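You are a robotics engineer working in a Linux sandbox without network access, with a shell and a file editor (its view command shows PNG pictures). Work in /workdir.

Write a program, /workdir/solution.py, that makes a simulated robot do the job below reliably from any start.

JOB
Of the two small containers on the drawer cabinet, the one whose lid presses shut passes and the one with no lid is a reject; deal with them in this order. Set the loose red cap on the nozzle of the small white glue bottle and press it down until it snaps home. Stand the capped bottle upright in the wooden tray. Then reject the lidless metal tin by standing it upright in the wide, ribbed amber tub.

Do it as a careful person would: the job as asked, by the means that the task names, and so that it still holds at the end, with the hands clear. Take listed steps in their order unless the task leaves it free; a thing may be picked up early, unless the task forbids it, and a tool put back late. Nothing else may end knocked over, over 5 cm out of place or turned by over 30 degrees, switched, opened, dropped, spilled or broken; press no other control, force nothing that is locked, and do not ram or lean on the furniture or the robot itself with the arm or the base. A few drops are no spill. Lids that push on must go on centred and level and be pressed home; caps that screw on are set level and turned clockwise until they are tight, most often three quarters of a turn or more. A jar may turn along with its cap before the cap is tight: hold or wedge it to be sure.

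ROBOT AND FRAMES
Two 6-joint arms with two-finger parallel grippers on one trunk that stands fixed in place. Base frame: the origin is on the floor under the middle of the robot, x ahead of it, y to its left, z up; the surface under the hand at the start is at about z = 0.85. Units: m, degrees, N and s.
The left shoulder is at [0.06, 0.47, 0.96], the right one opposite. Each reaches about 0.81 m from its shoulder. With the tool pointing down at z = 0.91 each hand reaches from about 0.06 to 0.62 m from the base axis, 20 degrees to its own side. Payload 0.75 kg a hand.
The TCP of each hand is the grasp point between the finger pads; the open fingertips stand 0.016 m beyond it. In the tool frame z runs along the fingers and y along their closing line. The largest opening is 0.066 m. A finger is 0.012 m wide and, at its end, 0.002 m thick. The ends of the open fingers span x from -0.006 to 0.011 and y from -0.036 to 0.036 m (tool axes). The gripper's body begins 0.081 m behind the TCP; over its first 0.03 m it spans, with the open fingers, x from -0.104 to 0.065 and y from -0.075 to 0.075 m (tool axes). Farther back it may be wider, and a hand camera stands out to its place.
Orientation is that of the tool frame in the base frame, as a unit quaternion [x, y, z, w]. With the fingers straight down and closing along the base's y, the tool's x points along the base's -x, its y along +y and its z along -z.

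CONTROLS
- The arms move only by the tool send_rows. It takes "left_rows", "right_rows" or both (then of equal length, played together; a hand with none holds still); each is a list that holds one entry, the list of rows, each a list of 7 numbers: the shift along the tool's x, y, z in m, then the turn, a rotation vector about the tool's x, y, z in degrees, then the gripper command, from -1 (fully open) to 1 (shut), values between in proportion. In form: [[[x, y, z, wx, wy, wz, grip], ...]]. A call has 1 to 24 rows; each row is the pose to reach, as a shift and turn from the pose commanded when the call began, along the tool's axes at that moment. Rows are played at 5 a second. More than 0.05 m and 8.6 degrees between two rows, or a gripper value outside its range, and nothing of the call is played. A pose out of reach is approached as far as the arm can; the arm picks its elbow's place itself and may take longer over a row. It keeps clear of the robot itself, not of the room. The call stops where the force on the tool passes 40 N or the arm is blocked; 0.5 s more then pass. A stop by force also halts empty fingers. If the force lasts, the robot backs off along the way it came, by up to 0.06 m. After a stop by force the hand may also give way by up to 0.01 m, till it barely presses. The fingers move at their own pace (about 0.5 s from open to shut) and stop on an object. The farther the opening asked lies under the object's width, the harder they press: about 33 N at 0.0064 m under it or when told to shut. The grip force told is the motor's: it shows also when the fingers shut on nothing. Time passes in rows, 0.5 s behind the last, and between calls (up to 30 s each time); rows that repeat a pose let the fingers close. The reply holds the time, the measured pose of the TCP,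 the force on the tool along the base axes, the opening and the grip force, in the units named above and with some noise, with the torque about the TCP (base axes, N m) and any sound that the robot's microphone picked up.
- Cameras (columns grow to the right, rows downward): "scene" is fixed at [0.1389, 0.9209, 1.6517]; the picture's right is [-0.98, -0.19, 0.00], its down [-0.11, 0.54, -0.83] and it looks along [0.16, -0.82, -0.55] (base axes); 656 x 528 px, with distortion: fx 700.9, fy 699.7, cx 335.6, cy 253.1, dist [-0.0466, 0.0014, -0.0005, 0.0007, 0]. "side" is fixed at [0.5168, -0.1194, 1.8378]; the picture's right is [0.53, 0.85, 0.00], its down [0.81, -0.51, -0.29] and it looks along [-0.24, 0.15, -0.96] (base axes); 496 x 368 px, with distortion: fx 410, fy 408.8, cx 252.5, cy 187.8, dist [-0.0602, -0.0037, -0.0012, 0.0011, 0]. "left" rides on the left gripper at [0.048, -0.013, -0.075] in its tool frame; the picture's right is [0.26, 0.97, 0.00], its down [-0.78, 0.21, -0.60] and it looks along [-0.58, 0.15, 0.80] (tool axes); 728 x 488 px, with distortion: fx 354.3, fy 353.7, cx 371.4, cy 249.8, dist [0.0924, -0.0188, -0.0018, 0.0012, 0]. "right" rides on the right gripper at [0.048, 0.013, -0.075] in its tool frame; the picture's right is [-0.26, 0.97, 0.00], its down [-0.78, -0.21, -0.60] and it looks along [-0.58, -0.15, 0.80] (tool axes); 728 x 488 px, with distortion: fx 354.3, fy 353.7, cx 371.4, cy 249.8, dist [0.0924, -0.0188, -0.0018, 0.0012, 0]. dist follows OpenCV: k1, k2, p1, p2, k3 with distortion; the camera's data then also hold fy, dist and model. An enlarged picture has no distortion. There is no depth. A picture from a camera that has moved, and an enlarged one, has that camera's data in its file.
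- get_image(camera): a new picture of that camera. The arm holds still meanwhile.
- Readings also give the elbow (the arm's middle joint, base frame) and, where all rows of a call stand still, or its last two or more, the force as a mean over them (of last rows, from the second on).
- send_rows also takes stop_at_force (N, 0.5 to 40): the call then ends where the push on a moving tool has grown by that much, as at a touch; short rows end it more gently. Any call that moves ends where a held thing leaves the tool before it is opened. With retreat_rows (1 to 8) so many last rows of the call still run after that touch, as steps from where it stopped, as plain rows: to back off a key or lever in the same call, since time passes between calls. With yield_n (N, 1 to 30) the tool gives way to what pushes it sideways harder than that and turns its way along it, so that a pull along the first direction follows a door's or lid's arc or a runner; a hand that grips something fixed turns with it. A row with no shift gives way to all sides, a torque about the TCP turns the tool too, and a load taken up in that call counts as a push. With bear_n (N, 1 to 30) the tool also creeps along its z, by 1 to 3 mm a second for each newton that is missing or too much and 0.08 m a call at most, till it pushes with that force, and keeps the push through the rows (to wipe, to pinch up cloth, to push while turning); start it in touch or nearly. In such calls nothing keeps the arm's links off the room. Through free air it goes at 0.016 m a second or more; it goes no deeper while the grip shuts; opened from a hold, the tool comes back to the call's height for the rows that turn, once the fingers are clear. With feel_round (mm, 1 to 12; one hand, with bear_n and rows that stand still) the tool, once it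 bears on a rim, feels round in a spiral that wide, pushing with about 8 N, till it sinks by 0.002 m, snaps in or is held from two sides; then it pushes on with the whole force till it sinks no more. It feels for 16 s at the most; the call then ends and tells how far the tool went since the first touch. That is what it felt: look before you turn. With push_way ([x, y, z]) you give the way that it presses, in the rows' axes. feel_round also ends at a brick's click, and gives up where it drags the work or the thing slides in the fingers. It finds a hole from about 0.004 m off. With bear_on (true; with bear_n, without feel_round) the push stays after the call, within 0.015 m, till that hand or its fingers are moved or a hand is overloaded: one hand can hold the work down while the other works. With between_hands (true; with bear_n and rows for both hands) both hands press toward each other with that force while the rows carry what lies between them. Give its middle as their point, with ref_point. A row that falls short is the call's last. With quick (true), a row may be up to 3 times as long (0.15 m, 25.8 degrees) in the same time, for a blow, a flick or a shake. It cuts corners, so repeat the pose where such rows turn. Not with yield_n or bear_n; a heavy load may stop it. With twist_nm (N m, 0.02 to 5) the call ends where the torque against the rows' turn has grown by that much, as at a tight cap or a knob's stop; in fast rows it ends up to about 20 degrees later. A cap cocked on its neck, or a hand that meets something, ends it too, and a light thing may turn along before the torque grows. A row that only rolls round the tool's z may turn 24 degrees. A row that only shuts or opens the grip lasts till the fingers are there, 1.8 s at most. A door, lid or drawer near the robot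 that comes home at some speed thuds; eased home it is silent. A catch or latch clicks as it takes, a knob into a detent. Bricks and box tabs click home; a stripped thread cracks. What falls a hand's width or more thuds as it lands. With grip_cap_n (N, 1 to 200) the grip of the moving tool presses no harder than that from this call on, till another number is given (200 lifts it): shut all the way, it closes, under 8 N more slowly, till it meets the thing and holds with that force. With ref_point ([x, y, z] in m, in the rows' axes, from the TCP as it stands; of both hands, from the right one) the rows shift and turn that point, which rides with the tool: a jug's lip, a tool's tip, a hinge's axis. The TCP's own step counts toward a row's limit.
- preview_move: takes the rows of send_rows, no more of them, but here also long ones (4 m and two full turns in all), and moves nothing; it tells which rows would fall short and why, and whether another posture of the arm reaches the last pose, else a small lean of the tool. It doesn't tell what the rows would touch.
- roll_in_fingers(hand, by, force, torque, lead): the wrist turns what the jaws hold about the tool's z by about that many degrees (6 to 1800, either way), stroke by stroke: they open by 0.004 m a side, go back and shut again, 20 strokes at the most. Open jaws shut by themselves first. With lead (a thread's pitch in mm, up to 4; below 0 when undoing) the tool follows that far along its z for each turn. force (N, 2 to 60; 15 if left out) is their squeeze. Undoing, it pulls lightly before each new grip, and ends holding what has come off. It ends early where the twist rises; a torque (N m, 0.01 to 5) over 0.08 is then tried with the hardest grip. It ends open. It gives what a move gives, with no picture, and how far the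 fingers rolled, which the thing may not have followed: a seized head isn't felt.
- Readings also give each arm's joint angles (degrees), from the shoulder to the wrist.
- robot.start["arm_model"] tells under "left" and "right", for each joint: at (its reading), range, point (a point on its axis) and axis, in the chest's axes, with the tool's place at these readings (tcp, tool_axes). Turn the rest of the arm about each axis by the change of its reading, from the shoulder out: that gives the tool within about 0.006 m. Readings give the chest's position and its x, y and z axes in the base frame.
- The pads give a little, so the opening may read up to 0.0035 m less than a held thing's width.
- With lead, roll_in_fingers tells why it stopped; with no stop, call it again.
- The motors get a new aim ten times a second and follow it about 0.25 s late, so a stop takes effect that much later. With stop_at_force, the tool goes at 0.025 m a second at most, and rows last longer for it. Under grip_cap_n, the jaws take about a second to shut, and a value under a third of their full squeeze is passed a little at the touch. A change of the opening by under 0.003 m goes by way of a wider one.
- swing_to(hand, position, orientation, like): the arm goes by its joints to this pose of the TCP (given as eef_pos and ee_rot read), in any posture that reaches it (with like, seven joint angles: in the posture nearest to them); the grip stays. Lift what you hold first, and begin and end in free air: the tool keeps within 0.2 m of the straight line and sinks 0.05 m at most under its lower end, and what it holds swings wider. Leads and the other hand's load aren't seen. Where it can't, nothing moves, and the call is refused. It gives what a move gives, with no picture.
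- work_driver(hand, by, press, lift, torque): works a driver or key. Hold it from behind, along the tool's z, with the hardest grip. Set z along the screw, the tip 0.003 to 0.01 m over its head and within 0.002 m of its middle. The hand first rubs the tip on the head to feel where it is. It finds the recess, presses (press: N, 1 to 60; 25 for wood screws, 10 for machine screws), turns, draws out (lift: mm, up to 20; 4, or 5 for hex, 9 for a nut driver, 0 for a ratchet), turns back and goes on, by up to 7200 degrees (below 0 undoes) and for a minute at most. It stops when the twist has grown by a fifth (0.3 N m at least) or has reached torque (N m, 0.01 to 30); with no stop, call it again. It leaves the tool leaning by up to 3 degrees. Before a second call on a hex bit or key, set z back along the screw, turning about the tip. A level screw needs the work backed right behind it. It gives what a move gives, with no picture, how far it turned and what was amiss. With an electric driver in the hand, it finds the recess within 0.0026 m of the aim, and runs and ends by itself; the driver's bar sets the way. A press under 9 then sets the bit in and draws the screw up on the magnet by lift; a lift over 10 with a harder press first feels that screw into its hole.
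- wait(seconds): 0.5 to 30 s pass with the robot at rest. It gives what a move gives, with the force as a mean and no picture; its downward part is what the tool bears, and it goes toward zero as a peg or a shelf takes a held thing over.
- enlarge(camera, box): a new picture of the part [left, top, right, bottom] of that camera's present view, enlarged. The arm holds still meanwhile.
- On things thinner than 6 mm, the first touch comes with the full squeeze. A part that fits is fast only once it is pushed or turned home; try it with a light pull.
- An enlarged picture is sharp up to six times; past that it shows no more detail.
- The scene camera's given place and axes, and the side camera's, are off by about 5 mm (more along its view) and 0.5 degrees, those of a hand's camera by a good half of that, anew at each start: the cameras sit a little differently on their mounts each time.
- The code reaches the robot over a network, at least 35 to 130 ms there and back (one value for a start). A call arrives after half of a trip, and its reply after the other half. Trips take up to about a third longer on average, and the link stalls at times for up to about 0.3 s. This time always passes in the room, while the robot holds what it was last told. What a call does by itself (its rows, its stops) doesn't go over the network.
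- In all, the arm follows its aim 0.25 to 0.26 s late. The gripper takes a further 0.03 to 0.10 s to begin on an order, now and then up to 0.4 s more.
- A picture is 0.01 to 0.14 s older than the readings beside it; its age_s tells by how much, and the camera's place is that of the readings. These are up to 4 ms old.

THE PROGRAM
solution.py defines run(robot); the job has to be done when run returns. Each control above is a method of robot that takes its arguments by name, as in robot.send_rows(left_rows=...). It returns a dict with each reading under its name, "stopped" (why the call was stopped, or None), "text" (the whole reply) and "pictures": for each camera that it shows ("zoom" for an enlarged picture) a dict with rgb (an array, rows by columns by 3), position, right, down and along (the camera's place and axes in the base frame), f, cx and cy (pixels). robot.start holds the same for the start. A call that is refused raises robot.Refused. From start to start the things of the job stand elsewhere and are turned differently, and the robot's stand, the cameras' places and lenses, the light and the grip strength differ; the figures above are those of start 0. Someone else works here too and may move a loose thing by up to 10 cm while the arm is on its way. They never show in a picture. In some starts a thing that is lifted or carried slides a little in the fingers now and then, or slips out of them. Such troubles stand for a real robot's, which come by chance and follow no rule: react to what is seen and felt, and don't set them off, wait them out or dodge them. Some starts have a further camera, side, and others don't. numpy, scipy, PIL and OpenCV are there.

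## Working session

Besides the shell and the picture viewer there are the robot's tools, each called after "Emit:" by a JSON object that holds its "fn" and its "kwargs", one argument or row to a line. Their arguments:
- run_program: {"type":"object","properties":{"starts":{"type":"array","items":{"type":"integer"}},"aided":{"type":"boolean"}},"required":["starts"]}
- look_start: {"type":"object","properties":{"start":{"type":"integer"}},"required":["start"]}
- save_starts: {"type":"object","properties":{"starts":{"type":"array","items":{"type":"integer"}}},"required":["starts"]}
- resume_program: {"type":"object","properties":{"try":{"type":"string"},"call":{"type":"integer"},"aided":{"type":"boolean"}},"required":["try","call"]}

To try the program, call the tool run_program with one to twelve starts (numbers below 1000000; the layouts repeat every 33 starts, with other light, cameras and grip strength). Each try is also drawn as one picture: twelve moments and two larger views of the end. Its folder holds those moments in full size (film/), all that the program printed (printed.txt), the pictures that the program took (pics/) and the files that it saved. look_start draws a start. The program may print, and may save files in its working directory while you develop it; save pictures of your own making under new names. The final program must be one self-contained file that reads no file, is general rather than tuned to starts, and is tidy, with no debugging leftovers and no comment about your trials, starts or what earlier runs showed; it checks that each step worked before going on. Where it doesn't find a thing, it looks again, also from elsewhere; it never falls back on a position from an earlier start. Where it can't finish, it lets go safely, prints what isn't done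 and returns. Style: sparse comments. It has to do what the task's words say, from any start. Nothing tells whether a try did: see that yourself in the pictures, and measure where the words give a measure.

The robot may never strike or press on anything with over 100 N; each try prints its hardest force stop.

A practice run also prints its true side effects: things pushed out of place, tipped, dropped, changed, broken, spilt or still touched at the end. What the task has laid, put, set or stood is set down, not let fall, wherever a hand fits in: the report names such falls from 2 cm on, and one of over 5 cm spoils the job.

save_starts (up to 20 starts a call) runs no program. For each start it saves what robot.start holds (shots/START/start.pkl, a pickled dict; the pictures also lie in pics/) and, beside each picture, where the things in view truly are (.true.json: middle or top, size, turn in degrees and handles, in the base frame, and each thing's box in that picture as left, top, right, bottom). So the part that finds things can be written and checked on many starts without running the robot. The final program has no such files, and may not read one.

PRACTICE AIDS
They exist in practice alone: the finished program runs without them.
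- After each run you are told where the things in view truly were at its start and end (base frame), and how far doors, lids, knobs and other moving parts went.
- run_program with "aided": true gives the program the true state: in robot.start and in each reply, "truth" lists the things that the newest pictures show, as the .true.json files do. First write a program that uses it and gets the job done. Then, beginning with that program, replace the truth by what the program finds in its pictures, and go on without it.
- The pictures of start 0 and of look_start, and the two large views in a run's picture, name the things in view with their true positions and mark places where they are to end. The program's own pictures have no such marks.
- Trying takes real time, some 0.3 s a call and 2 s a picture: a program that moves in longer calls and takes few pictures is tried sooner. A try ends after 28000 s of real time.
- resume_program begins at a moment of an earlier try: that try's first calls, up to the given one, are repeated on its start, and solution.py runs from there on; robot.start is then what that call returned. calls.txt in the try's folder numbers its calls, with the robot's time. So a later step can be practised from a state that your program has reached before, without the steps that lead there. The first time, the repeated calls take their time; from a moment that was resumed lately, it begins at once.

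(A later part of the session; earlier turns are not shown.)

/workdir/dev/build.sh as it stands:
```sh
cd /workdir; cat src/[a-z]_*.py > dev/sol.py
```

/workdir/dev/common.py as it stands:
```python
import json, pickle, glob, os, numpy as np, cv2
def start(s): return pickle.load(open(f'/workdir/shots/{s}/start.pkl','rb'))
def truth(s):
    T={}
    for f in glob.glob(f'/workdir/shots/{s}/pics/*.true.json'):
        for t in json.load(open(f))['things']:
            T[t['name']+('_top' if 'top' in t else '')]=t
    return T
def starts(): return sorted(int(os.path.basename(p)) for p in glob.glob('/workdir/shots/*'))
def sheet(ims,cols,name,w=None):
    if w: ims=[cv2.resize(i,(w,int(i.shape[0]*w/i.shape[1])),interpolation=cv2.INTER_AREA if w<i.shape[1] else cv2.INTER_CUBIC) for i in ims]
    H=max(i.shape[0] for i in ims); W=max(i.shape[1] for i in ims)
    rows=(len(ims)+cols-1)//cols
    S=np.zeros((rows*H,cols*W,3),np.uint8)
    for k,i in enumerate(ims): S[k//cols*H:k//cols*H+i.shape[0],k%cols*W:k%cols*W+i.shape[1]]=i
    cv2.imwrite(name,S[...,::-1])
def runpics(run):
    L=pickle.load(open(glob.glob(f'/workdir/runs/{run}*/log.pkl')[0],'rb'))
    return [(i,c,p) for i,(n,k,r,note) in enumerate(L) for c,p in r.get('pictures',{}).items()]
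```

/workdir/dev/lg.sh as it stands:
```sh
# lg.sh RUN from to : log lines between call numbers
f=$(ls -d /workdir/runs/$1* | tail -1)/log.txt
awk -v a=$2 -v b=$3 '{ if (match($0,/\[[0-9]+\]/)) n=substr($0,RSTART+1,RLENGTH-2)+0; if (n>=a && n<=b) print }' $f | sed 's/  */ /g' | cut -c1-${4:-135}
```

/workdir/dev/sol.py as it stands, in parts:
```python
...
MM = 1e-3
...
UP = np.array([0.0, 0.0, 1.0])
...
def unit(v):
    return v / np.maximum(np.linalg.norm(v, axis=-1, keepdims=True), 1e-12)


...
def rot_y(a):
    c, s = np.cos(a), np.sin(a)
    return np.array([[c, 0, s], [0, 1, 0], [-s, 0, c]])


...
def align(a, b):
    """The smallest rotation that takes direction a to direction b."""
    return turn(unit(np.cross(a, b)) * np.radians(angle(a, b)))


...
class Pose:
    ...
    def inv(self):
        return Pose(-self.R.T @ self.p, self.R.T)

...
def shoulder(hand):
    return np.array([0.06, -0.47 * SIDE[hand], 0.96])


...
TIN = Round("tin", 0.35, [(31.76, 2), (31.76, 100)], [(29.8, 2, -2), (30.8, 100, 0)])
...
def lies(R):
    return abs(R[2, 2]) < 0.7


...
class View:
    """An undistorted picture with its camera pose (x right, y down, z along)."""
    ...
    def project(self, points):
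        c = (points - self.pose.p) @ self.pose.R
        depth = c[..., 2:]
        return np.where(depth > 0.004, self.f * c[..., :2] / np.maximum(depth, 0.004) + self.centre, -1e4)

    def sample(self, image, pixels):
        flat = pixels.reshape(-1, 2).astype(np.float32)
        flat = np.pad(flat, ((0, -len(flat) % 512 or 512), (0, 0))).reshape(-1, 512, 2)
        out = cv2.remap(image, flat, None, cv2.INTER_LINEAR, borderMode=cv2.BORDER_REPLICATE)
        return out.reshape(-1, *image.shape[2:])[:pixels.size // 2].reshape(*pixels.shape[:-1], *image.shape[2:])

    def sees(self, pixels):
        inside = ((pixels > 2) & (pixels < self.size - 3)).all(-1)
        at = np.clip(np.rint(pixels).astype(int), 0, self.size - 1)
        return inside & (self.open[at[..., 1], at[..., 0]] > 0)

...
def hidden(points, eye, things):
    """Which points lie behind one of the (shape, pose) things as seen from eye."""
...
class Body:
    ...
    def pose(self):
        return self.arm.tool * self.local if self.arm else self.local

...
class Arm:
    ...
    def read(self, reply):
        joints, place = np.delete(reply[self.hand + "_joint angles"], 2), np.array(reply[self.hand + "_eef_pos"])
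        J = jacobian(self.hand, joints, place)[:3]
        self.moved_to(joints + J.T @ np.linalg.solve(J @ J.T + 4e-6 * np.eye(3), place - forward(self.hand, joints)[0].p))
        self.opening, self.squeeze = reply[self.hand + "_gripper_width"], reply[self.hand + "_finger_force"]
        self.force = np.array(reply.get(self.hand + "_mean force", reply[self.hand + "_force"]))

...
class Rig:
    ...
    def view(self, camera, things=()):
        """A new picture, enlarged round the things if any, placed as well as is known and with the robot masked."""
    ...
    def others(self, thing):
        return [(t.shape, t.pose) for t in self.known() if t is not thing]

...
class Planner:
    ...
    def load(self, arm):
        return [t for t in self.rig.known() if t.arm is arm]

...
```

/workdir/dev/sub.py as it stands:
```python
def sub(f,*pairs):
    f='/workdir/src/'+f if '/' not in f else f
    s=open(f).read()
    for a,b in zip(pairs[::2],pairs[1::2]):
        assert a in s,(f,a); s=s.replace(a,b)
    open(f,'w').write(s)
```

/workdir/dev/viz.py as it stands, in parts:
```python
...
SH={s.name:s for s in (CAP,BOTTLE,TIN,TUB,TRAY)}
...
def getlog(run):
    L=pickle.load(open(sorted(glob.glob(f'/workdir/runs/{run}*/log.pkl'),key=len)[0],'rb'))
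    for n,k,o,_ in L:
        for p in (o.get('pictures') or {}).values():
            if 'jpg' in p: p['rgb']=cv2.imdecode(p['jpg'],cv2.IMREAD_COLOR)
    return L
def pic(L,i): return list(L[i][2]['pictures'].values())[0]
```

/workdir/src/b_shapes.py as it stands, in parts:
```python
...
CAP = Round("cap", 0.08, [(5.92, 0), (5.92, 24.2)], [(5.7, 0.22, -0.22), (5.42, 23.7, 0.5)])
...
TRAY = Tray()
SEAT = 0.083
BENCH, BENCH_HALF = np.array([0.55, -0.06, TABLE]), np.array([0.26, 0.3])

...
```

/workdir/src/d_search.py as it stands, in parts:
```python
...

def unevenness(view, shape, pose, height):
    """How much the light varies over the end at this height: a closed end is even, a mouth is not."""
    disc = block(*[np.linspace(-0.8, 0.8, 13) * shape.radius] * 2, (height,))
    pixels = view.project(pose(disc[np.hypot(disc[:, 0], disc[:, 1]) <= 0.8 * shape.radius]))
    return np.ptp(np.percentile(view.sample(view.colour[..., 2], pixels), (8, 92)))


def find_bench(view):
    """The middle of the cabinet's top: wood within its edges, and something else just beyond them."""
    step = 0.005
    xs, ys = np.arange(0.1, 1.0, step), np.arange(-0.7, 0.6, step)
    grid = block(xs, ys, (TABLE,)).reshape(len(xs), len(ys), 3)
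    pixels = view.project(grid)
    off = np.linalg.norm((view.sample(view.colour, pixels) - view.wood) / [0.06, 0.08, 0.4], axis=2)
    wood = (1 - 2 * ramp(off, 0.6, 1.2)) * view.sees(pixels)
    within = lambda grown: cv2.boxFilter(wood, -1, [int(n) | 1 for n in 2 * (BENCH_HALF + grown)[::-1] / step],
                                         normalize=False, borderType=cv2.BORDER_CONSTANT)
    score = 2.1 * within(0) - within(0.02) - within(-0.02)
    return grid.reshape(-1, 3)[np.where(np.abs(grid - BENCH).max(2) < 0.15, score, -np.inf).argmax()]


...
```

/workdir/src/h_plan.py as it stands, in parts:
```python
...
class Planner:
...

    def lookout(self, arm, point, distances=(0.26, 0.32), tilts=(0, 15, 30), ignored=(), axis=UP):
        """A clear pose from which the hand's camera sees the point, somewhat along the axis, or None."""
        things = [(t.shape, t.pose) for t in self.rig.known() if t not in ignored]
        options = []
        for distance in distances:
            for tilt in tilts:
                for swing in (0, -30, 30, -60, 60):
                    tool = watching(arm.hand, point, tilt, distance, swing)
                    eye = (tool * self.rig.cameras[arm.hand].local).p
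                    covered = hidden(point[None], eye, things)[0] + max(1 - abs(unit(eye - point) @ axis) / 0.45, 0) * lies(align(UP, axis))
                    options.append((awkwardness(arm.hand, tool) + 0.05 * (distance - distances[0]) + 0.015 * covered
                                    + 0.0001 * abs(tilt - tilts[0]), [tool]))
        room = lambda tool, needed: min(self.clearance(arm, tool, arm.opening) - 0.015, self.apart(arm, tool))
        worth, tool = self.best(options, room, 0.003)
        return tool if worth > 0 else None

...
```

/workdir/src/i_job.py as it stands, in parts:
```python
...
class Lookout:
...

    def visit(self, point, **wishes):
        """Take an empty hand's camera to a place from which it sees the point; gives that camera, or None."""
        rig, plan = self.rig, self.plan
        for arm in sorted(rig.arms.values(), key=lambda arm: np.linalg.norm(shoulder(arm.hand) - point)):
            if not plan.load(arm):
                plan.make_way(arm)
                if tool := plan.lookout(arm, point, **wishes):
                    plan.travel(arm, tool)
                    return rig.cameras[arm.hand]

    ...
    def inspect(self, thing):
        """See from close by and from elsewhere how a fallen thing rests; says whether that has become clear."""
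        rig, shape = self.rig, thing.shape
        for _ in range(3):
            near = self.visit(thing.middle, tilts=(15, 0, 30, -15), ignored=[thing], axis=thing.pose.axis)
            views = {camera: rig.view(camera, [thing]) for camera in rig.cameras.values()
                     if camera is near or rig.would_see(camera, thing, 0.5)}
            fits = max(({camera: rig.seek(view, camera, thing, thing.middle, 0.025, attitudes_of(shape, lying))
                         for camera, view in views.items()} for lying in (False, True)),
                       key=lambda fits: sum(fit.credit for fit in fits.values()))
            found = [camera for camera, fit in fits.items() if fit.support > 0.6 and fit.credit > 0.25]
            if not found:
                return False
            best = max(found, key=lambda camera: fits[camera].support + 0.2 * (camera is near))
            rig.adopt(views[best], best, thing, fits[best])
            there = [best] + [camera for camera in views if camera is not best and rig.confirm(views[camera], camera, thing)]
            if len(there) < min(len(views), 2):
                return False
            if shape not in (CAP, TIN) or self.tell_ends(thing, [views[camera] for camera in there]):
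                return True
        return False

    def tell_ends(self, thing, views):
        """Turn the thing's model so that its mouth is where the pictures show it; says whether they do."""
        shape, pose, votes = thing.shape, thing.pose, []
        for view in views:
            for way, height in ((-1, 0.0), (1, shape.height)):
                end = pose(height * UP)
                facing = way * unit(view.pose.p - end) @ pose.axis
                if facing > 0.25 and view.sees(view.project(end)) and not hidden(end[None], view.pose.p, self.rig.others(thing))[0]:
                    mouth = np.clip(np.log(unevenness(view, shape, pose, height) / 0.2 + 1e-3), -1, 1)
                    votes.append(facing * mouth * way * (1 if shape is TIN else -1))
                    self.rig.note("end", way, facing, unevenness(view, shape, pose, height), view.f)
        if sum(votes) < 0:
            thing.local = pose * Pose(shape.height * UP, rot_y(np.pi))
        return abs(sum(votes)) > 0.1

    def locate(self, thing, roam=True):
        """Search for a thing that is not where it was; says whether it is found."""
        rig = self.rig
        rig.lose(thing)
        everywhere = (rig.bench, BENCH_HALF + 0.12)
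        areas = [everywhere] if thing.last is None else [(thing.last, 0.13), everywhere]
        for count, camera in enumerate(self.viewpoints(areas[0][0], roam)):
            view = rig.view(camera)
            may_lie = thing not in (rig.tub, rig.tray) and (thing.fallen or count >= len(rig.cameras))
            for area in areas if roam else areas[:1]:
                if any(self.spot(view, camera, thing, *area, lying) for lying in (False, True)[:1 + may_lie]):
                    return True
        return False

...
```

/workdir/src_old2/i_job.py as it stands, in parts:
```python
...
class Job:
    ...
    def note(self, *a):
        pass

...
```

View /workdir/v/a.png

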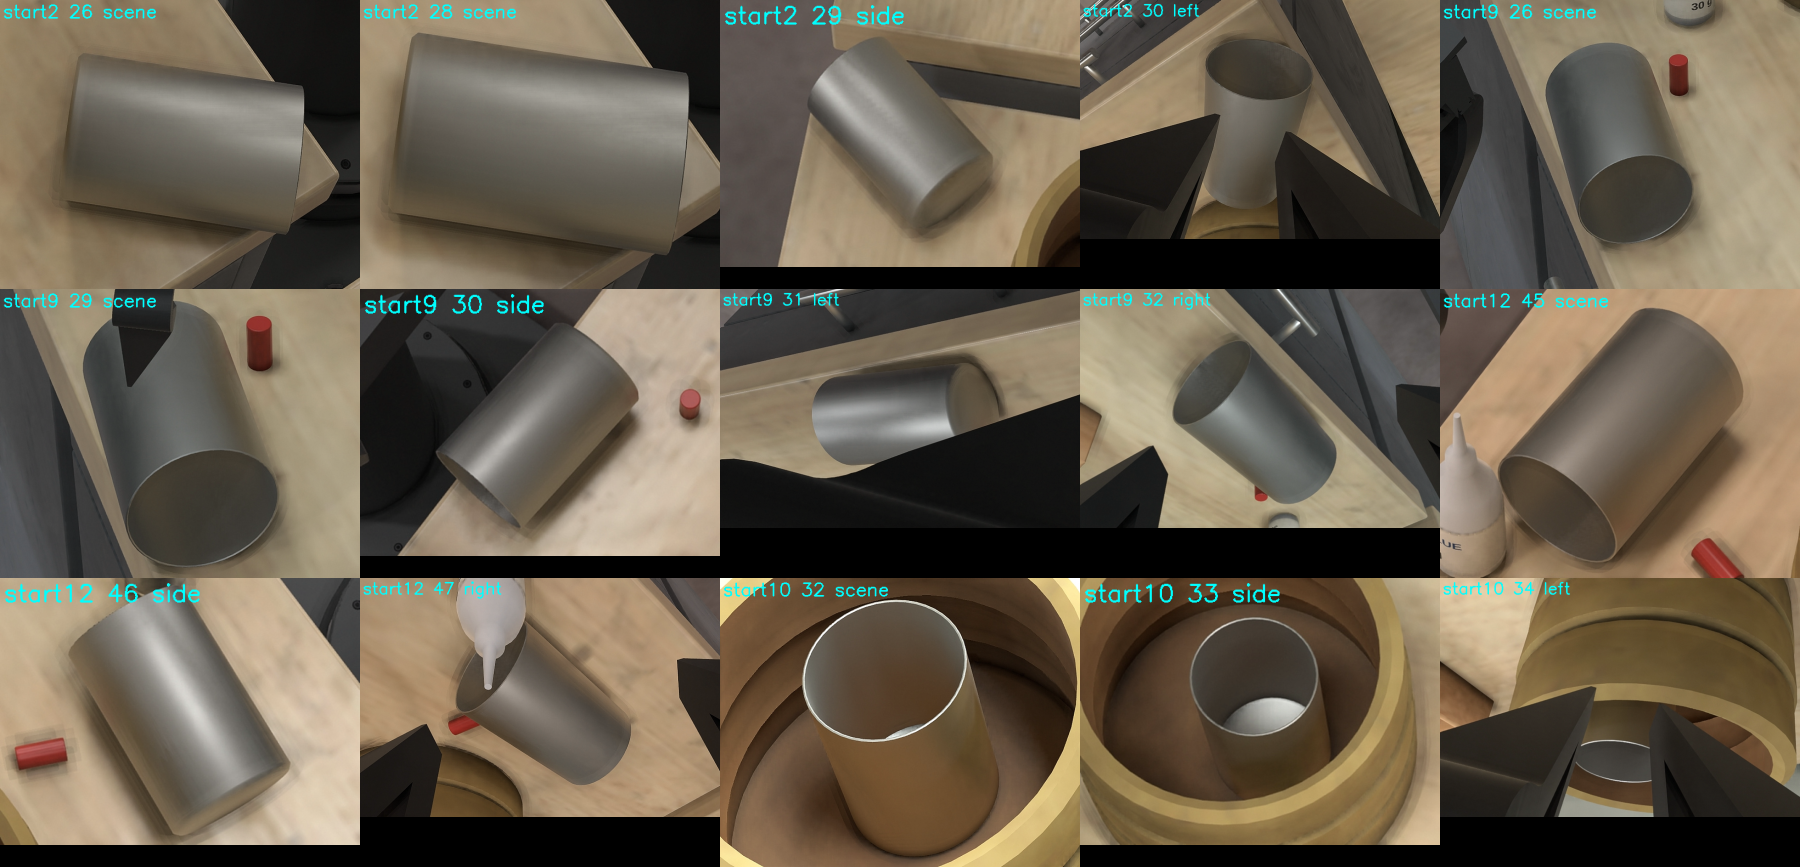

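```bash
cd /workdir && export OMP_NUM_THREADS=1; cat > dev/t_end.py <<'E'
from viz import *; import sys
def sharp(view,shape,pose,height,radius):
    eye=pose.inv()(view.pose.p); a=np.arctan2(eye[1],eye[0])+np.linspace(-1,1,21)
    ring=np.c_[radius*np.cos(a),radius*np.sin(a),0*a+height]
    pixels=view.project(pose(ring)); t=unit(np.gradient(pixels,axis=0)); n=t[:,::-1]*[1,-1]
    scale=view.f/np.linalg.norm(eye-ring[10])*MM
    step=max(.25*scale,.6); k=np.arange(-int(2*scale/step)-3,int(2*scale/step)+4)*step
    at=pixels[:,None,None]+k[None,:,None,None]*n[:,None,None]+np.arange(-2,3)[None,None,:,None]*step*t[:,None,None]
    s=view.sample(view.colour[...,2],at).mean(2); ok=view.sees(pixels)
    d1=np.abs(s[:,2:]-s[:,:-2]).max(1); d2=np.abs(2*s[:,3:-3]-s[:,6:]-s[:,:-6]).max(1)
    return np.median(d1[ok]),np.median(d2[ok]),scale
for run in sys.argv[1:]:
    L=getlog(run); F=pickle.load(open(glob.glob(f'/workdir/runs/{run}/fits.pkl')[0],'rb')); seen=set(); c=0
    for f in F:
        if f['name'] not in('tin','cap') or f['held'] or f['sup']<.7 or L[f['i']][0]!='enlarge' or not lies(f['pose'][1]): continue
        v=View(pic(L,f['i']))
        if abs(v.f-f['f'])>1 or f['i'] in seen: continue
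        seen.add(f['i']); v.pose=Pose(*f['vpose']); v.open=cv2.imdecode(f['open'],0); pose=Pose(*f['pose']); sh=SH[f['name']]
        for way,h in ((-1,0.),(1,sh.height)):
            facing=way*unit(v.pose.p-pose(h*UP))@pose.axis
            if facing>.2 and c<9: c+=1; print(run[4:],f['i'],f['cam'],f['name'],(way*pose.axis)[:2].round(1),f'{facing:.2f}',np.array(sharp(v,sh,pose,h,.0313 if sh is TIN else .003)))
E
cd dev; python t_end.py 025_start2 025_start9 025_start12 024_start2 024_start0; python - <<'E'
from viz import *
L=pickle.load(open('/workdir/runs/025_start9/log.pkl','rb')); print([t for t in L[26][2]['truth'] if t['name']=='swab tin'])
E
```

```text
start2 30 left tin [-0.8  0.6] 0.53 [0.41 0.57 3.67]
start2 34 left tin [-0.8  0.7] 0.67 [ nan  nan 3.39]
start2 38 left tin [-0.8  0.7] 0.80 [0.44 0.64 4.89]
start2 41 left tin [-0.8  0.7] 0.88 [0.65 1.   6.5 ]
start2 45 left tin [-0.7  0.7] 0.94 [0.58 0.79 6.7 ]
start9 26 scene tin [-0.1 -1. ] 0.73 [0.46 0.65 3.43]
start9 32 right tin [-0.1 -1. ] 0.38 [0.33 0.42 3.7 ]
start9 37 left tin [0.1 1. ] 0.68 [nan nan 3.3]
start9 40 left tin [0.1 1. ] 0.81 [0.24 0.33 5.17]
start9 43 left tin [0.2 1. ] 0.88 [0.41 0.55 6.03]
start9 44 scene tin [-0.2 -1. ] 0.73 [0.48 0.76 4.56]
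start9 46 left tin [0.2 1. ] 0.96 [0.43 0.51 5.96]
start9 49 left tin [0.2 1. ] 0.96 [0.46 0.56 6.67]
start9 51 left tin [0.2 1. ] 0.96 [0.45 0.53 6.79]
start12 47 right tin [-0.1 -1. ] 0.34 [0.41 0.56 3.79]
start12 51 right tin [-0.1 -1. ] 0.33 [0.45 0.59 4.91]
start12 55 right tin [-0.1 -1. ] 0.34 [0.45 0.59 4.95]
start12 59 right tin [-0.1 -1. ] 0.33 [0.39 0.53 3.62]
start12 63 right tin [-0.1 -1. ] 0.33 [0.44 0.54 4.92]
start12 67 right tin [-0.1 -1. ] 0.34 [0.44 0.59 4.95]
start12 71 right tin [-0.1 -1. ] 0.33 [0.43 0.55 4.96]
start12 72 right tin [-0.1 -1. ] 0.34 [0.39 0.57 3.65]
start12 76 right tin [-0.1 -1. ] 0.34 [0.45 0.59 4.91]
start2 127 scene cap [0.1 1. ] 0.47 [0.98 1.21 4.27]
start2 133 right cap [0. 1.] 0.43 [ 1.08  1.35 10.74]
start2 136 right cap [0. 1.] 0.60 [ 0.91  1.29 13.77]
start2 143 right cap [0. 1.] 0.64 [ 0.71  0.95 13.36]
start2 145 right cap [0. 1.] 0.77 [ 0.45  0.58 16.69]
[{'name': 'swab tin', 'centre': [0.301, -0.025, 0.882], 'size': [0.064, 0.064, 0.1], 'yaw': -5.0, 'tilt': 90, 'foot_top_z': [0.843, 0.921]}]
numpy/_core/fromnumeric.py:3860: RuntimeWarning: Mean of empty slice.
  return _methods._mean(a, axis=axis, dtype=dtype,
numpy/_core/_methods.py:144: RuntimeWarning: invalid value encountered in divide
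  ret = ret.dtype.type(ret / rcount)
```

```bash
cd /workdir/dev && export OMP_NUM_THREADS=1; sed -i "s/f\['sup'\]<.7/f['sup']<.5/; s/if facing>.2 and c<9/if .2<facing<.8 and c<7 and (f['name']=='cap' or (way*pose.axis)[1]*(-1 if run=='025_start2' else 1)>0)/" t_end.py; python t_end.py 025_start2 025_start9 025_start12 024_start2 2>/dev/null; grep -E '^ +\[(2[5-9]|3[0-2])\]' ../runs/025_start9/log.txt | sed 's/  */ /g' | cut -c1-100 | head -24
```

```text
start9 37 left tin [0.1 1. ] 0.68 [nan nan 3.3]
start12 119 left tin [0.1 1. ] 0.32 [0.04 0.05 2.14]
start12 155 right cap [-0.9  0.4] 0.31 [1.11 1.37 5.8 ]
start12 159 right cap [-0.9  0.4] 0.53 [0.03 0.02 7.48]
start12 165 left tin [0.1 1. ] 0.31 [0.08 0.11 4.45]
start12 168 left tin [0.1 1. ] 0.22 [0.08 0.11 4.81]
start12 206 scene cap [ 0.9 -0.4] 0.42 [0.48 0.74 4.44]
start2 127 scene cap [0.1 1. ] 0.47 [0.98 1.21 4.27]
start2 133 right cap [0. 1.] 0.43 [ 1.08  1.35 10.74]
start2 136 right cap [0. 1.] 0.60 [ 0.91  1.29 13.77]
start2 143 right cap [0. 1.] 0.64 [ 0.71  0.95 13.36]
start2 145 right cap [0. 1.] 0.77 [ 0.45  0.58 16.69]
 [25] scene f670 tin s0.22/0.19 c0.20 v1.00 at [360.4 1.6 899.7] [-0. 0. 1.]
 [25] scene f670 tin s1.00/0.86 c0.62 v1.00 at [298.3 -25.6 882.6] [0.1 1. 0. ]
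 [26] scene f2970 tin s0.88/0.76 c0.58 v1.00 miss [-1.1 -5.5 5.7] [-1.5 1.4 -0.4] z0.8
 [32] scene f3937 tin s0.30/0.09 c0.57 v0.85 miss [-20. -32.6 17.1] [91.1 -8.9 -1.9] z41.8
 [32] side f2463 tin s0.27/0.13 c0.48 v0.92 miss [-25.2 26.2 17.9] [91.5 -9. 0.4] z43.9
 [32] left tin none
 [32] right f746 tin s0.14/0.07 c0.57 v1.00 miss [-23.2 -20.2 17.7] [90.5 -9. -5.7] z42.3
 [32] scene f3937 tin s0.86/0.67 c0.60 v0.92 miss [-1.3 -5. 4.8] [0.6 2. 0.1] z0.6
 [32] side f2463 tin s0.28/0.21 c0.40 v0.80 miss [-21.8 29.9 1.9] [-1.1 2.1 79.9] z34.2
 [32] left f1153 tin s0.89/0.69 c0.47 v0.51 miss [-0.1 5.5 5.1] [ 3.4 20.2 1. ] z1.1
 [32] right f746 tin s0.87/0.54 c0.81 v1.00 miss [ 4. -2.2 8.9] [ 1.9 1.1 -0.5] z1.3
 [32] scene f3937 tin s0.86/0.67 c0.60 v0.92 miss [-3.9 -0.3 4.5] [-0.4 1.9 0.6] z0.9
 [32] side f2463 tin s0.90/0.71 c0.28 v1.00 miss [ 2.4 -2.8 13.9] [ 1.4 -1.9 -0.3] z1.7
 [32] left f1153 tin s0.88/0.67 c0.53 v0.51 miss [-0.4 7.8 4. ] [ 2. 19.9 0.9] z0.6
```

```bash
cd /workdir && export OMP_NUM_THREADS=1 && python - <<'E'
import sys; sys.path.insert(0,'dev')
from sub import sub
s=open('src/d_search.py').read()
a=s.index('def unevenness('); b=s.index('def find_bench(')
s=s[:a]+'''def rim_sharpness(view, pose, radius, height, others):
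    """How sharply the light changes across the near arc of this ring, or None where that is out of sight."""
    eye = pose.inv()(view.pose.p)
    a = np.arctan2(eye[1], eye[0]) + np.linspace(-1, 1, 21)
    ring = pose(np.c_[radius * np.cos(a), radius * np.sin(a), np.full(len(a), height)])
    pixels, scale = view.project(ring), view.f / np.linalg.norm(ring[10] - view.pose.p) * MM
    seen = view.sees(pixels) & ~hidden(ring, view.pose.p, others)
    if seen.sum() < 8 or scale < 1.5:
        return None
    step, tangents = max(0.25 * scale, 0.6), unit(np.gradient(pixels, axis=0))
    across = np.arange(-2 * scale - 2 * step, 2 * scale + 2 * step, step)
    at = (pixels[:, None, None] + across[None, :, None, None] * (tangents[:, ::-1] * [1, -1])[:, None, None]
          + np.arange(-2, 3)[None, None, :, None] * step * tangents[:, None, None])
    light = view.sample(view.colour[..., 2], at).mean(2)
    return np.median(np.abs(light[:, 2:] - light[:, :-2]).max(1)[seen])


'''+s[b:]
open('src/d_search.py','w').write(s)
s=open('src/i_job.py').read()
a=s.index('    def tell_ends('); b=s.index('    def locate(')
s=s[:a]+'''    def tell_ends(self, thing, views):
        """Turn the thing's model so that its mouth, which has a sharp rim, is where the pictures show it."""
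        shape, pose, votes = thing.shape, thing.pose, 0.0
        radius, mouth = MOUTHS[shape]
        for view in views:
            for way, height in ((-1, 0.0), (1, shape.height)):
                if 0.22 < way * unit(view.pose.p - pose(height * UP)) @ pose.axis < 0.8:
                    sharpness = rim_sharpness(view, pose, radius, height, self.rig.others(thing))
                    self.rig.note("end", way * pose.axis, way * unit(view.pose.p - pose(height * UP)) @ pose.axis, sharpness, view.f)
                    if sharpness is not None:
                        votes += way * mouth * np.clip(np.log(sharpness / 0.16 + 1e-3), -0.7, 0.7)
        if votes < -0.3:
            thing.local = pose * Pose(shape.height * UP, rot_y(np.pi))
        return abs(votes) > 0.3

'''+s[b:]
open('src/i_job.py','w').write(s)
sub('b_shapes.py','SEAT = 0.083\n','MOUTHS = {CAP: (0.003, -1), TIN: (0.0313, 1)}\nSEAT = 0.083\n')
sub('i_job.py','''    def visit(self, point, **wishes):
        """Take an empty hand's camera to a place from which it sees the point; gives that camera, or None."""
        rig, plan = self.rig, self.plan
        for arm in sorted(rig.arms.values(), key=lambda arm: np.linalg.norm(shoulder(arm.hand) - point)):''',
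'''    def visit(self, point, farther=False, **wishes):
        """Take an empty hand's camera to a place from which it sees the point; gives that camera, or None."""
        rig, plan = self.rig, self.plan
        for arm in sorted(rig.arms.values(), key=lambda arm: np.linalg.norm(shoulder(arm.hand) - point), reverse=farther):''',
'''        for _ in range(3):
            near = self.visit(thing.middle, tilts=(15, 0, 30, -15), ignored=[thing], axis=thing.pose.axis)''',
'''        for farther in (False, True):
            near = self.visit(thing.middle, farther, tilts=(15, 0, 30, -15), ignored=[thing], axis=thing.pose.axis)''',
'''            if shape not in (CAP, TIN) or self.tell_ends(thing, [views[camera] for camera in there]):
                return True
        return False''','''            if shape not in MOUTHS or self.tell_ends(thing, [views[camera] for camera in there]):
                return True
        return thing.upright''')
sub('h_plan.py','axis=UP):\n        """A clear pose from which the hand\'s camera sees the point, somewhat along the axis, or None."""','axis=None):\n        """A clear pose from which the hand\'s camera sees the point, aslant to the axis if any, or None."""',
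'''hidden(point[None], eye, things)[0] + max(1 - abs(unit(eye - point) @ axis) / 0.45, 0) * lies(align(UP, axis))
''','''hidden(point[None], eye, things)[0]
                    askew = 0 if axis is None else abs(abs(unit(eye - point) @ axis) - 0.7)
''','''+ 0.0001 * abs(tilt - tilts[0]), [tool]))''','''+ 0.025 * askew + 0.0001 * abs(tilt - tilts[0]), [tool]))''')
E
sh dev/build.sh
echo '{"9":["drop","tin",2,0.6,[-35,0,0]],"5":["drop","tin",2,0.7,[0,35,0]],"2":["drop","cap",2,0.8],"3":["drop","bottle",2,0.4],"4":["drop","cap",2,0.1]}' > dev/plan.json
cat > dev/sum.sh <<'E'
# sum.sh RUN: key events
for d in /workdir/runs/$1*/; do echo "== $d"; grep -E '\] end|<< inspect|choose|<< locate|Trouble|grip|>> (shift|stand_up|put_aside)|Error' $d/log.txt | sed 's/  */ /g; s/tub\[[^]]*\] //; s/tray\[[^]]*\] //' | cut -c1-${3:-85} | head -${2:-14}; done
E
```

```text
(no output)
```

Emit:
{"fn": "run_program", "kwargs": {
  "starts": [9,5,2,3,4],
  "aided": true
}}

```text
start 9: the program ran to its end; ended at 342 s after 147 calls; force stops 0; side effects: none; picture: runs/026_start9/film.png
truly, at the start (base frame, m): labelled thin-glue bottle middle [0.392, 0.11, 0.902], turned 14.0 degrees; wooden tray top [0.48, -0.201, 0.858], turned 88.0 degrees; swab tin middle [0.314, 0.151, 0.9], turned 11.0 degrees; wax tub top [0.538, 0.13, 0.862], turned -5.0 degrees; nozzle cap middle [0.36, 0.039, 0.862], turned 90.0 degrees; lid middle [0.48, 0.42, 1.033], turned -100.0 degrees; amber glue tub middle [0.538, 0.13, 0.907], turned -5.0 degrees; wood-glue bottle middle [0.48, 0.42, 0.944], turned -100.0 degrees; wooden tray middle [0.48, -0.201, 0.875], turned 90.0 degrees
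truly, at the end (base frame, m): labelled thin-glue bottle middle [0.392, 0.11, 0.902], turned 14.0 degrees; wooden tray top [0.48, -0.201, 0.858], turned 88.0 degrees; swab tin middle [0.55, 0.141, 0.912], turned 165.0 degrees; lid middle [0.48, 0.42, 1.033], turned -100.0 degrees; wooden tray middle [0.48, -0.201, 0.875], turned 90.0 degrees; wood-glue bottle middle [0.48, 0.42, 0.944], turned -100.0 degrees; nozzle cap middle [0.446, -0.014, 0.856], turned 62.0 degrees
truly, parts that move: top abrasives cabinet drawer slides from 0 (shut) to 385 (open) mm: 0 at the start, 0 to 0 on the way, 0 at the end; second abrasives cabinet drawer slides from 0 (shut) to 385 (open) mm: 0 at the start, 0 to 0 on the way, 0 at the end
[14] Trouble: the tin is not where it was
DROP from [318.7  32.4 985.9]
[38] SOUND thud
[40] Trouble: the held thing left the tool
[128] Trouble: the cap is not where it was

start 5: the program ran to its end; ended at 1528 s after 255 calls; force stops 0; side effects: swab tin tipped; swab tin was dropped, not set down; picture: runs/026_start5/film.png
truly, at the start (base frame, m): labelled thin-glue bottle middle [0.495, -0.096, 0.902], turned -3.0 degrees; wooden tray top [0.439, -0.24, 0.858], turned 88.0 degrees; swab tin middle [0.311, 0.109, 0.9], turned -139.0 degrees; wax tub top [0.513, 0.044, 0.862], turned -175.0 degrees; nozzle cap middle [0.319, 0.0, 0.862], turned 90.0 degrees; amber glue tub middle [0.513, 0.044, 0.907], turned -175.0 degrees; wooden tray middle [0.439, -0.24, 0.875], turned 90.0 degrees; lid middle [0.48, 0.42, 1.033], turned -100.0 degrees; top abrasives cabinet drawer middle [0.471, -0.08, 0.719], slid to 0.0 (shut 0.0, open 0.385); wood-glue bottle middle [0.48, 0.42, 0.944], turned -100.0 degrees
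truly, at the end (base frame, m): labelled thin-glue bottle middle [0.495, -0.096, 0.902], turned -3.0 degrees; wooden tray top [0.439, -0.24, 0.858], turned 88.0 degrees; wax tub top [0.513, 0.044, 0.862], turned -175.0 degrees; wooden tray middle [0.439, -0.24, 0.875], turned 90.0 degrees; nozzle cap middle [0.319, 0.0, 0.862], turned 90.0 degrees; lid middle [0.48, 0.42, 1.033], turned -100.0 degrees; wood-glue bottle middle [0.48, 0.42, 0.944], turned -100.0 degrees
truly, parts that move: top abrasives cabinet drawer slides from 0 (shut) to 385 (open) mm: 0 at the start, 0 to 0 on the way, -0 at the end; second abrasives cabinet drawer slides from 0 (shut) to 385 (open) mm: 0 at the start, 0 to 0 on the way, 0 at the end
DROP from [ 259.7  111.3 1024.1]
[22] SOUND thud, thud
[24] Trouble: the held thing left the tool
[65] Trouble: the tin is not to be found
[113] Trouble: the tin is not to be found
[160] Trouble: the tin is not to be found
[208] Trouble: the tin is not to be found
[253] Trouble: the tin is not to be found
[255] Not done: the tin is not in the tub

start 2: the program ran to its end; ended at 556 s after 304 calls; force stops 0; side effects: none; picture: runs/026_start2/film.png
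truly, at the start (base frame, m): labelled thin-glue bottle middle [0.463, -0.1, 0.902], turned 21.0 degrees; wooden tray top [0.414, -0.24, 0.858], turned 88.0 degrees; swab tin middle [0.346, 0.097, 0.9], turned 68.0 degrees; wax tub top [0.506, 0.078, 0.862], turned 88.0 degrees; nozzle cap middle [0.294, 0.0, 0.862], turned 90.0 degrees; wooden tray middle [0.414, -0.24, 0.875], turned 90.0 degrees; amber glue tub middle [0.506, 0.078, 0.907], turned 88.0 degrees; lid middle [0.48, 0.42, 1.033], turned -100.0 degrees; teaspoon middle [0.614, -0.33, 0.857], turned 90.0 degrees; wood-glue bottle middle [0.48, 0.42, 0.944], turned -100.0 degrees; top abrasives cabinet drawer middle [0.471, -0.08, 0.719], slid to 0.0 (shut 0.0, open 0.385)
truly, at the end (base frame, m): labelled thin-glue bottle middle [0.464, -0.1, 0.902], turned 21.0 degrees; wooden tray top [0.414, -0.24, 0.858], turned 88.0 degrees; swab tin middle [0.346, 0.097, 0.9], turned 68.0 degrees; wax tub top [0.506, 0.078, 0.862], turned 88.0 degrees; wooden tray middle [0.414, -0.24, 0.875], turned 90.0 degrees; lid middle [0.48, 0.42, 1.033], turned -100.0 degrees; nozzle cap middle [0.39, -0.053, 0.862], turned -174.0 degrees; wood-glue bottle middle [0.48, 0.42, 0.944], turned -100.0 degrees; amber glue tub middle [0.506, 0.078, 0.907], turned 88.0 degrees
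truly, parts that move: top abrasives cabinet drawer slides from 0 (shut) to 385 (open) mm: 0 at the start, 0 to 0 on the way, 0 at the end; second abrasives cabinet drawer slides from 0 (shut) to 385 (open) mm: 0 at the start, 0 to 0 on the way, 0 at the end
DROP from [ 460.  -100.3  988.2]
[20] SOUND thud
[22] Trouble: the held thing left the tool
[121] Trouble: the cap does not go over the nozzle
[162] Trouble: the cap does not go over the nozzle
[199] Trouble: the cap does not go over the nozzle
[241] Trouble: the cap does not go over the nozzle
[283] Trouble: the cap does not go over the nozzle
[304] Not done: the cap is not on the bottle

start 3: the program ran to its end; ended at 361 s after 143 calls; force stops 0; side effects: none; picture: runs/026_start3/film.png
truly, at the start (base frame, m): labelled thin-glue bottle middle [0.465, -0.032, 0.902], turned 42.0 degrees; wooden tray top [0.427, -0.19, 0.858], turned 88.0 degrees; swab tin middle [0.312, 0.154, 0.9], turned 20.0 degrees; wax tub top [0.538, 0.137, 0.862], turned 155.0 degrees; nozzle cap middle [0.307, 0.05, 0.862], turned 90.0 degrees; wooden tray middle [0.427, -0.19, 0.875], turned 90.0 degrees; amber glue tub middle [0.538, 0.137, 0.907], turned 155.0 degrees; lid middle [0.48, 0.47, 1.033], turned -100.0 degrees; wood-glue bottle middle [0.48, 0.47, 0.944], turned -100.0 degrees; top abrasives cabinet drawer middle [0.471, -0.03, 0.719], slid to 0.0 (shut 0.0, open 0.385)
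truly, at the end (base frame, m): labelled thin-glue bottle middle [0.431, -0.153, 0.91], turned 8.0 degrees; wooden tray top [0.427, -0.19, 0.858], turned 88.0 degrees; swab tin middle [0.312, 0.154, 0.9], turned 20.0 degrees; wax tub top [0.538, 0.137, 0.862], turned 155.0 degrees; nozzle cap middle [0.431, -0.153, 0.953], turned 46.0 degrees; wooden tray middle [0.427, -0.19, 0.875], turned 90.0 degrees; wood-glue bottle middle [0.48, 0.47, 0.944], turned -100.0 degrees
truly, parts that move: top abrasives cabinet drawer slides from 0 (shut) to 385 (open) mm: 0 at the start, 0 to 0 on the way, 0 at the end; second abrasives cabinet drawer slides from 0 (shut) to 385 (open) mm: 0 at the start, 0 to 0 on the way, 0 at the end
[36] SOUND snap
DROP from [459.4 -35.5 918.1]
[43] Trouble: the held thing left the tool
[69] Trouble: there is no room at the bottle

start 4: the program ran to its end; ended at 712 s after 360 calls; force stops 1, the hardest at 40 N; side effects: none; picture: runs/026_start4/film.png
truly, at the start (base frame, m): labelled thin-glue bottle middle [0.362, -0.048, 0.902], turned -74.0 degrees; wooden tray top [0.544, -0.29, 0.858], turned 88.0 degrees; swab tin middle [0.316, 0.073, 0.9], turned -92.0 degrees; wax tub top [0.55, 0.05, 0.862], turned 91.0 degrees; nozzle cap middle [0.424, -0.05, 0.862], turned 90.0 degrees; amber glue tub middle [0.55, 0.05, 0.907], turned 91.0 degrees; lid middle [0.48, 0.37, 1.033], turned -100.0 degrees; wooden tray middle [0.544, -0.29, 0.875], turned 90.0 degrees; wood-glue bottle middle [0.48, 0.37, 0.944], turned -100.0 degrees; top abrasives cabinet drawer middle [0.471, -0.13, 0.719], slid to 0.0 (shut 0.0, open 0.385)
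truly, at the end (base frame, m): labelled thin-glue bottle middle [0.367, -0.037, 0.902], turned -74.0 degrees; wooden tray top [0.544, -0.29, 0.858], turned 88.0 degrees; swab tin middle [0.316, 0.073, 0.9], turned -92.0 degrees; wax tub top [0.55, 0.05, 0.862], turned 91.0 degrees; lid middle [0.48, 0.37, 1.033], turned -100.0 degrees; wood-glue bottle middle [0.48, 0.37, 0.944], turned -100.0 degrees; nozzle cap middle [0.441, -0.07, 0.862], turned 126.0 degrees
truly, parts that move: top abrasives cabinet drawer slides from 0 (shut) to 385 (open) mm: 0 at the start, 0 to 0 on the way, 0 at the end; second abrasives cabinet drawer slides from 0 (shut) to 385 (open) mm: 0 at the start, 0 to 0 on the way, 0 at the end; third abrasives cabinet drawer slides from 0 (shut) to 385 (open) mm: 0 at the start, 0 to 0 on the way, 0 at the end
DROP from [426.6 -54.6 874.2]
[22] Trouble: the held thing left the tool
[101] STOPPED stopped in row 1 (right hand): the force on the tool passed its limit at 40 N (the readings are from after the stop); the commanded pose is now the measured one
[170] Trouble: the cap does not go over the nozzle
[215] Trouble: the cap has not snapped home
[240] Trouble: the cap has not snapped home
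[276] Trouble: the cap has not snapped home
[308] Trouble: the cap has not snapped home
[340] Trouble: the cap has not snapped home
[360] Not done: the cap is not on the bottle
```

```bash
cd /workdir && export OMP_NUM_THREADS=1; sh dev/sum.sh 026_start2 9; sh dev/lg.sh 026_start2 70 121 100 | grep -v '^ \[' | sed 's/tub\[[^]]*\] //; s/tray\[[^]]*\] //' | head -30; sh dev/sum.sh 026_start4 12;  sh dev/lg.sh 026_start4 70 215 100 | grep -v '^ \[' | sed 's/tub\[[^]]*\] //; s/tray\[[^]]*\] //' | grep -v nudge | head -36
```

```text
== /workdir/runs/026_start2/
[2] choose cap 0.0219 right 15.0 [64.1 28.9 85.8 -1.4 50.3 4.9]
[16] grip 0.0103 0.012 28.7
[22] Trouble: the held thing left the tool
[34] end [-0.8 -0.6 -0. ] 0.5551 0.1728 1706.6
[34] end [0.8 0.6 0. ] 0.34 0.5041 4169.8
[34] << inspect cap True tin[-0.5 0.5 0.1] bottle[ 0.2 -0.4 0. ] cap[ 1.5 1.5 -0.4]
[34] << locate cap True tin[-0.5 0.5 0.1] bottle[ 0.2 -0.4 0. ] cap[ 1.5 1.5 -0.4]
[34] choose cap 0.0054 left 50.0 [ 70.8 46.9 63.5 -38. 85.9 -62.9]
[69] grip 0.0105 0.0118 29.0
[71] << pick cap None tin[-0.5 0.6 0.2] bottle[ 0.2 -0.9 0.1]
[71] << cap_bottle None tin[-0.5 0.6 0.2] bottle[ 0.2 -0.9 0.
[71] >> cap_bottle t=61
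[71] way_to 0.0194
[80] seat [ 3.5 1.5 115.2] 1.3031
[89] seat [ 0.1 0.4 107.1] 0.4238
[90] thread [ 1.5 -0.4 104.5] 0.4868
[95] seat [ 2.5 1. 108.4] 0.182
[96] nudge [ -1.2 0.1 104.8] 0.513
[97] nudge [ 3. 1.9 109.1] 0.3142
[98] nudge [ -1.1 -0.2 108. ] 0.3878
[99] nudge [ 2.4 1.8 104.9] 0.6144
[100] nudge [ -1.4 -0.8 108.8] 0.363
[101] nudge [ 1.5 1.7 107.4] 0.3747
[102] nudge [ -1.4 -1.6 109.5] 0.3476
[103] nudge [ 1. 1.7 109. ] 0.2657
[104] nudge [ -1.1 0.1 104.8] 0.6684
[105] nudge [ 0.6 0. 114.4] 0.2774
[106] nudge [ 0.1 -0.2 105.4] 0.5289
[107] nudge [ 0. -0.7 109.3] 0.1799
[108] thread [ 0.7 -0.1 104.1] 0.5908
[113] seat [ 0.9 0.4 110.4] 0.2609
[114] nudge [ 0. -1. 112.1] 0.0435
[115] nudge [ -0.4 0.1 107.8] 0.4299
[116] thread [ 1. -1. 104.3] 0.749
[121] seat [ 1.7 -1. 109.8] 0.4251
[121] Trouble: the cap does not go over the nozzle
[121] >> recover t=82
== /workdir/runs/026_start4/
[2] choose cap 0.0112 right 15.0 [ 44.5 39.6 66.7 13.5 65.6 -60.3]
[16] grip 0.0107 0.012 22.1
[22] Trouble: the held thing left the tool
[32] end [0. 0. 1.] 0.7535 0.0255 1953.7
[32] end [0. 0. 1.] 0.6883 0.2851 4587.3
[32] end [0. 0. 1.] 0.525 0.3024 2331.0
[32] << inspect cap True tin[ 1. -4.1 0. ] bottle[ 1.6 -5.5 0.1] cap[ 1.5 -3.9 0.1]
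[32] << locate cap True tin[ 1. -4.1 0. ] bottle[ 1.6 -5.5 0.1] cap[ 1.5 -3.9 0.1]
[32] choose cap -inf
[32] >> stand_up cap t=46
[32] choose cap -inf
[32] >> shift cap t=46
[101] STOPPED stopped in row 1 (right hand): the force on the tool passed its limit at 40 N (the rea
[101] grip 0.0104 0.0118 22.1
[103] << pick cap None tin[ 1.1 -3.7 0. ] bottle[ 1.1 -3.9 0.
[103] << cap_bottle None tin[ 1.1 -3.7 0. ] bottle[ 1.1 -3.9 
[103] >> cap_bottle t=72
[103] way_to 0.0182
[112] seat [-12.8 -9.5 127.2] 2.9573
[120] seat [ -1.7 -0.9 110.1] 1.1512
[133] thread [ -3.6 -0.8 102.7] 8.5212
[137] seat [ -4.4 -1.4 112.6] 7.6122
[150] thread [ -1.5 -5. 102.8] 13.5803
[154] seat [ -2. -5.7 110.7] 12.842
[166] thread [ 0.4 -1.4 102.7] 16.3449
[170] seat [ 0.4 -2. 110.5] 15.6331
[170] Trouble: the cap does not go over the nozzle
[170] >> recover t=88
[173] << recover None tin[ 1.1 -1.9 0. ] bottle[ 1.7 -1.8 0.2]
[173] >> cap_bottle t=88
[173] way_to 0.0181
[180] seat [ 2.2 -3.2 131.7] 1.9907
[188] seat [ 0.3 -3.1 110.1] 0.7609
[196] seat [ -1. -2. 110.5] 0.7918
[209] thread [-0.6 -2.3 99.1] 7.3561
[210] press 0.089 [-0.1 -3.7 86.2] [-2.3 -1.9 -2.1] 
[211] press 0.081 [ 1. -4. 79.4] [ 3.5 2.3 -0.8] 
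[212] press 3 [-1.5 -7.1 66.7] [-3.1 -1.4 -1.6] 
[212] >> pull t=104
[215] Trouble: the cap has not snapped home
[215] >> recover t=105
```

```bash
cd /workdir && export OMP_NUM_THREADS=1 && python - <<'E'
import sys; sys.path.insert(0,'dev')
from sub import sub
s=open('src/d_search.py').read()
a=s.index('def rim_sharpness('); b=s.index('def find_bench(')
s=s[:a]+'''def rim_sharpness(view, shape, pose, height, others):
    """How sharply the light changes where the mouth's rim would be, were it at this height; None out of sight."""
    if shape is CAP:
        radius, reach, arc = 0.003, 1.2, np.add.outer([-np.pi / 2, np.pi / 2], np.linspace(-0.4, 0.4, 10)).ravel()
    else:
        radius, reach, arc = 0.0313, 2.2, np.linspace(-1, 1, 20)
    eye = pose.inv()(view.pose.p)
    ring = lambda a: pose(np.c_[radius * np.cos(a), radius * np.sin(a), np.full(len(a), height)])
    arc = arc + np.arctan2(eye[1], eye[0])
    pixels, scale = view.project(ring(arc)), view.f / np.linalg.norm(eye - height * UP) * MM
    seen = view.sees(pixels) & ~hidden(ring(arc), view.pose.p, others)
    if seen.sum() < 8 or scale < 1.5:
        return None
    step, tangents = max(0.25 * scale, 0.6), unit(view.project(ring(arc + 0.01)) - pixels)
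    across = np.arange(-reach * scale, reach * scale + step / 2, step)
    at = (pixels[:, None, None] + across[None, :, None, None] * (tangents[:, ::-1] * [1, -1])[:, None, None]
          + np.arange(-1, 2)[None, None, :, None] * step * tangents[:, None, None])
    light = view.sample(view.colour[..., 2], at).mean(2)
    return np.median(np.abs(light[:, 2:] - light[:, :-2]).max(1)[seen])


'''+s[b:]
open('src/d_search.py','w').write(s)
sub('b_shapes.py','MOUTHS = {CAP: (0.003, -1), TIN: (0.0313, 1)}','MOUTH = {CAP: -1, TIN: 1}')
sub('i_job.py','        radius, mouth = MOUTHS[shape]\n','','rim_sharpness(view, pose, radius, height','rim_sharpness(view, shape, pose, height','way * mouth *','way * MOUTH[shape] *','not in MOUTHS','not in MOUTH')
E
sh dev/build.sh; cat > dev/t_end.py <<'E'
from viz import *; import sys
for run in sys.argv[2:]:
    L=getlog(run); F=pickle.load(open(glob.glob(f'/workdir/runs/{run}/fits.pkl')[0],'rb')); seen=set(); out={}
    for f in F:
        if f['name']!=sys.argv[1] or f['held'] or f['sup']<.7 or L[f['i']][0]!='enlarge': continue
        v=View(pic(L,f['i']))
        if abs(v.f-f['f'])>1 or f['i'] in seen: continue
        seen.add(f['i']); v.pose=Pose(*f['vpose']); v.open=cv2.imdecode(f['open'],0); pose=Pose(*f['pose']); sh=SH[f['name']]
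        for way,h in ((-1,0.),(1,sh.height)):
            facing=way*unit(v.pose.p-pose(h*UP))@pose.axis
            r=rim_sharpness(v,sh,pose,h,[]) if .22<facing<.8 else None
            if r is not None: out.setdefault(str(np.rint(way*pose.axis*1.3).astype(int)),[]).append(f"{f['cam'][:2]}{facing:.1f}:{r:.2f}")
    for k,x in out.items(): print(run[4:],k,*x[:9])
E
cd dev; python t_end.py cap 026_start2 026_start4 024_start2 025_start12 026_start9;  python t_end.py tin 026_start9 025_start12 025_start10
```

```text
start2 [0 0 1] ri0.8:0.02 ri0.7:0.02 le0.7:0.14
start2 [-1 -1  0] le0.3:0.95 le0.2:0.98 le0.2:0.87
start4 [0 0 1] ri0.8:0.02 ri0.7:0.02 sc0.7:0.01 ri0.7:0.01
start4 [-1  1  0] ri0.3:0.39 ri0.3:0.63
start2 [0 0 1] ri0.8:0.02 ri0.7:0.03
start2 [0 1 0] sc0.5:0.54 ri0.4:0.67 ri0.6:0.43 ri0.6:0.24 ri0.8:0.14
start12 [-1  1  0] ri0.3:0.65
start12 [ 1 -1  0] sc0.4:0.04
start9 [0 0 1] le0.6:0.03
start9 [0 0 1] le0.7:0.43 sc0.6:0.68 sc0.6:0.63 le0.7:0.33 le0.5:0.29 le0.4:0.38 le0.4:0.29 le0.7:0.29 le0.5:0.24
start9 [ 0 -1  0] sc0.6:0.35 ri0.5:0.26 ri0.3:0.27 ri0.3:0.30
start12 [0 0 1] sc0.7:0.68 le0.5:0.55 sc0.7:0.49 le0.5:0.22 le0.3:0.37
start12 [ 0 -1  0] ri0.3:0.38 ri0.3:0.43 ri0.3:0.41 ri0.3:0.37 ri0.3:0.42 ri0.3:0.42 ri0.3:0.42 ri0.3:0.36 ri0.3:0.43
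start12 [0 1 0] le0.3:0.07
start10 [0 0 1] le0.5:0.42 le0.3:0.48 le0.4:0.78 le0.5:0.48 le0.3:0.43
```

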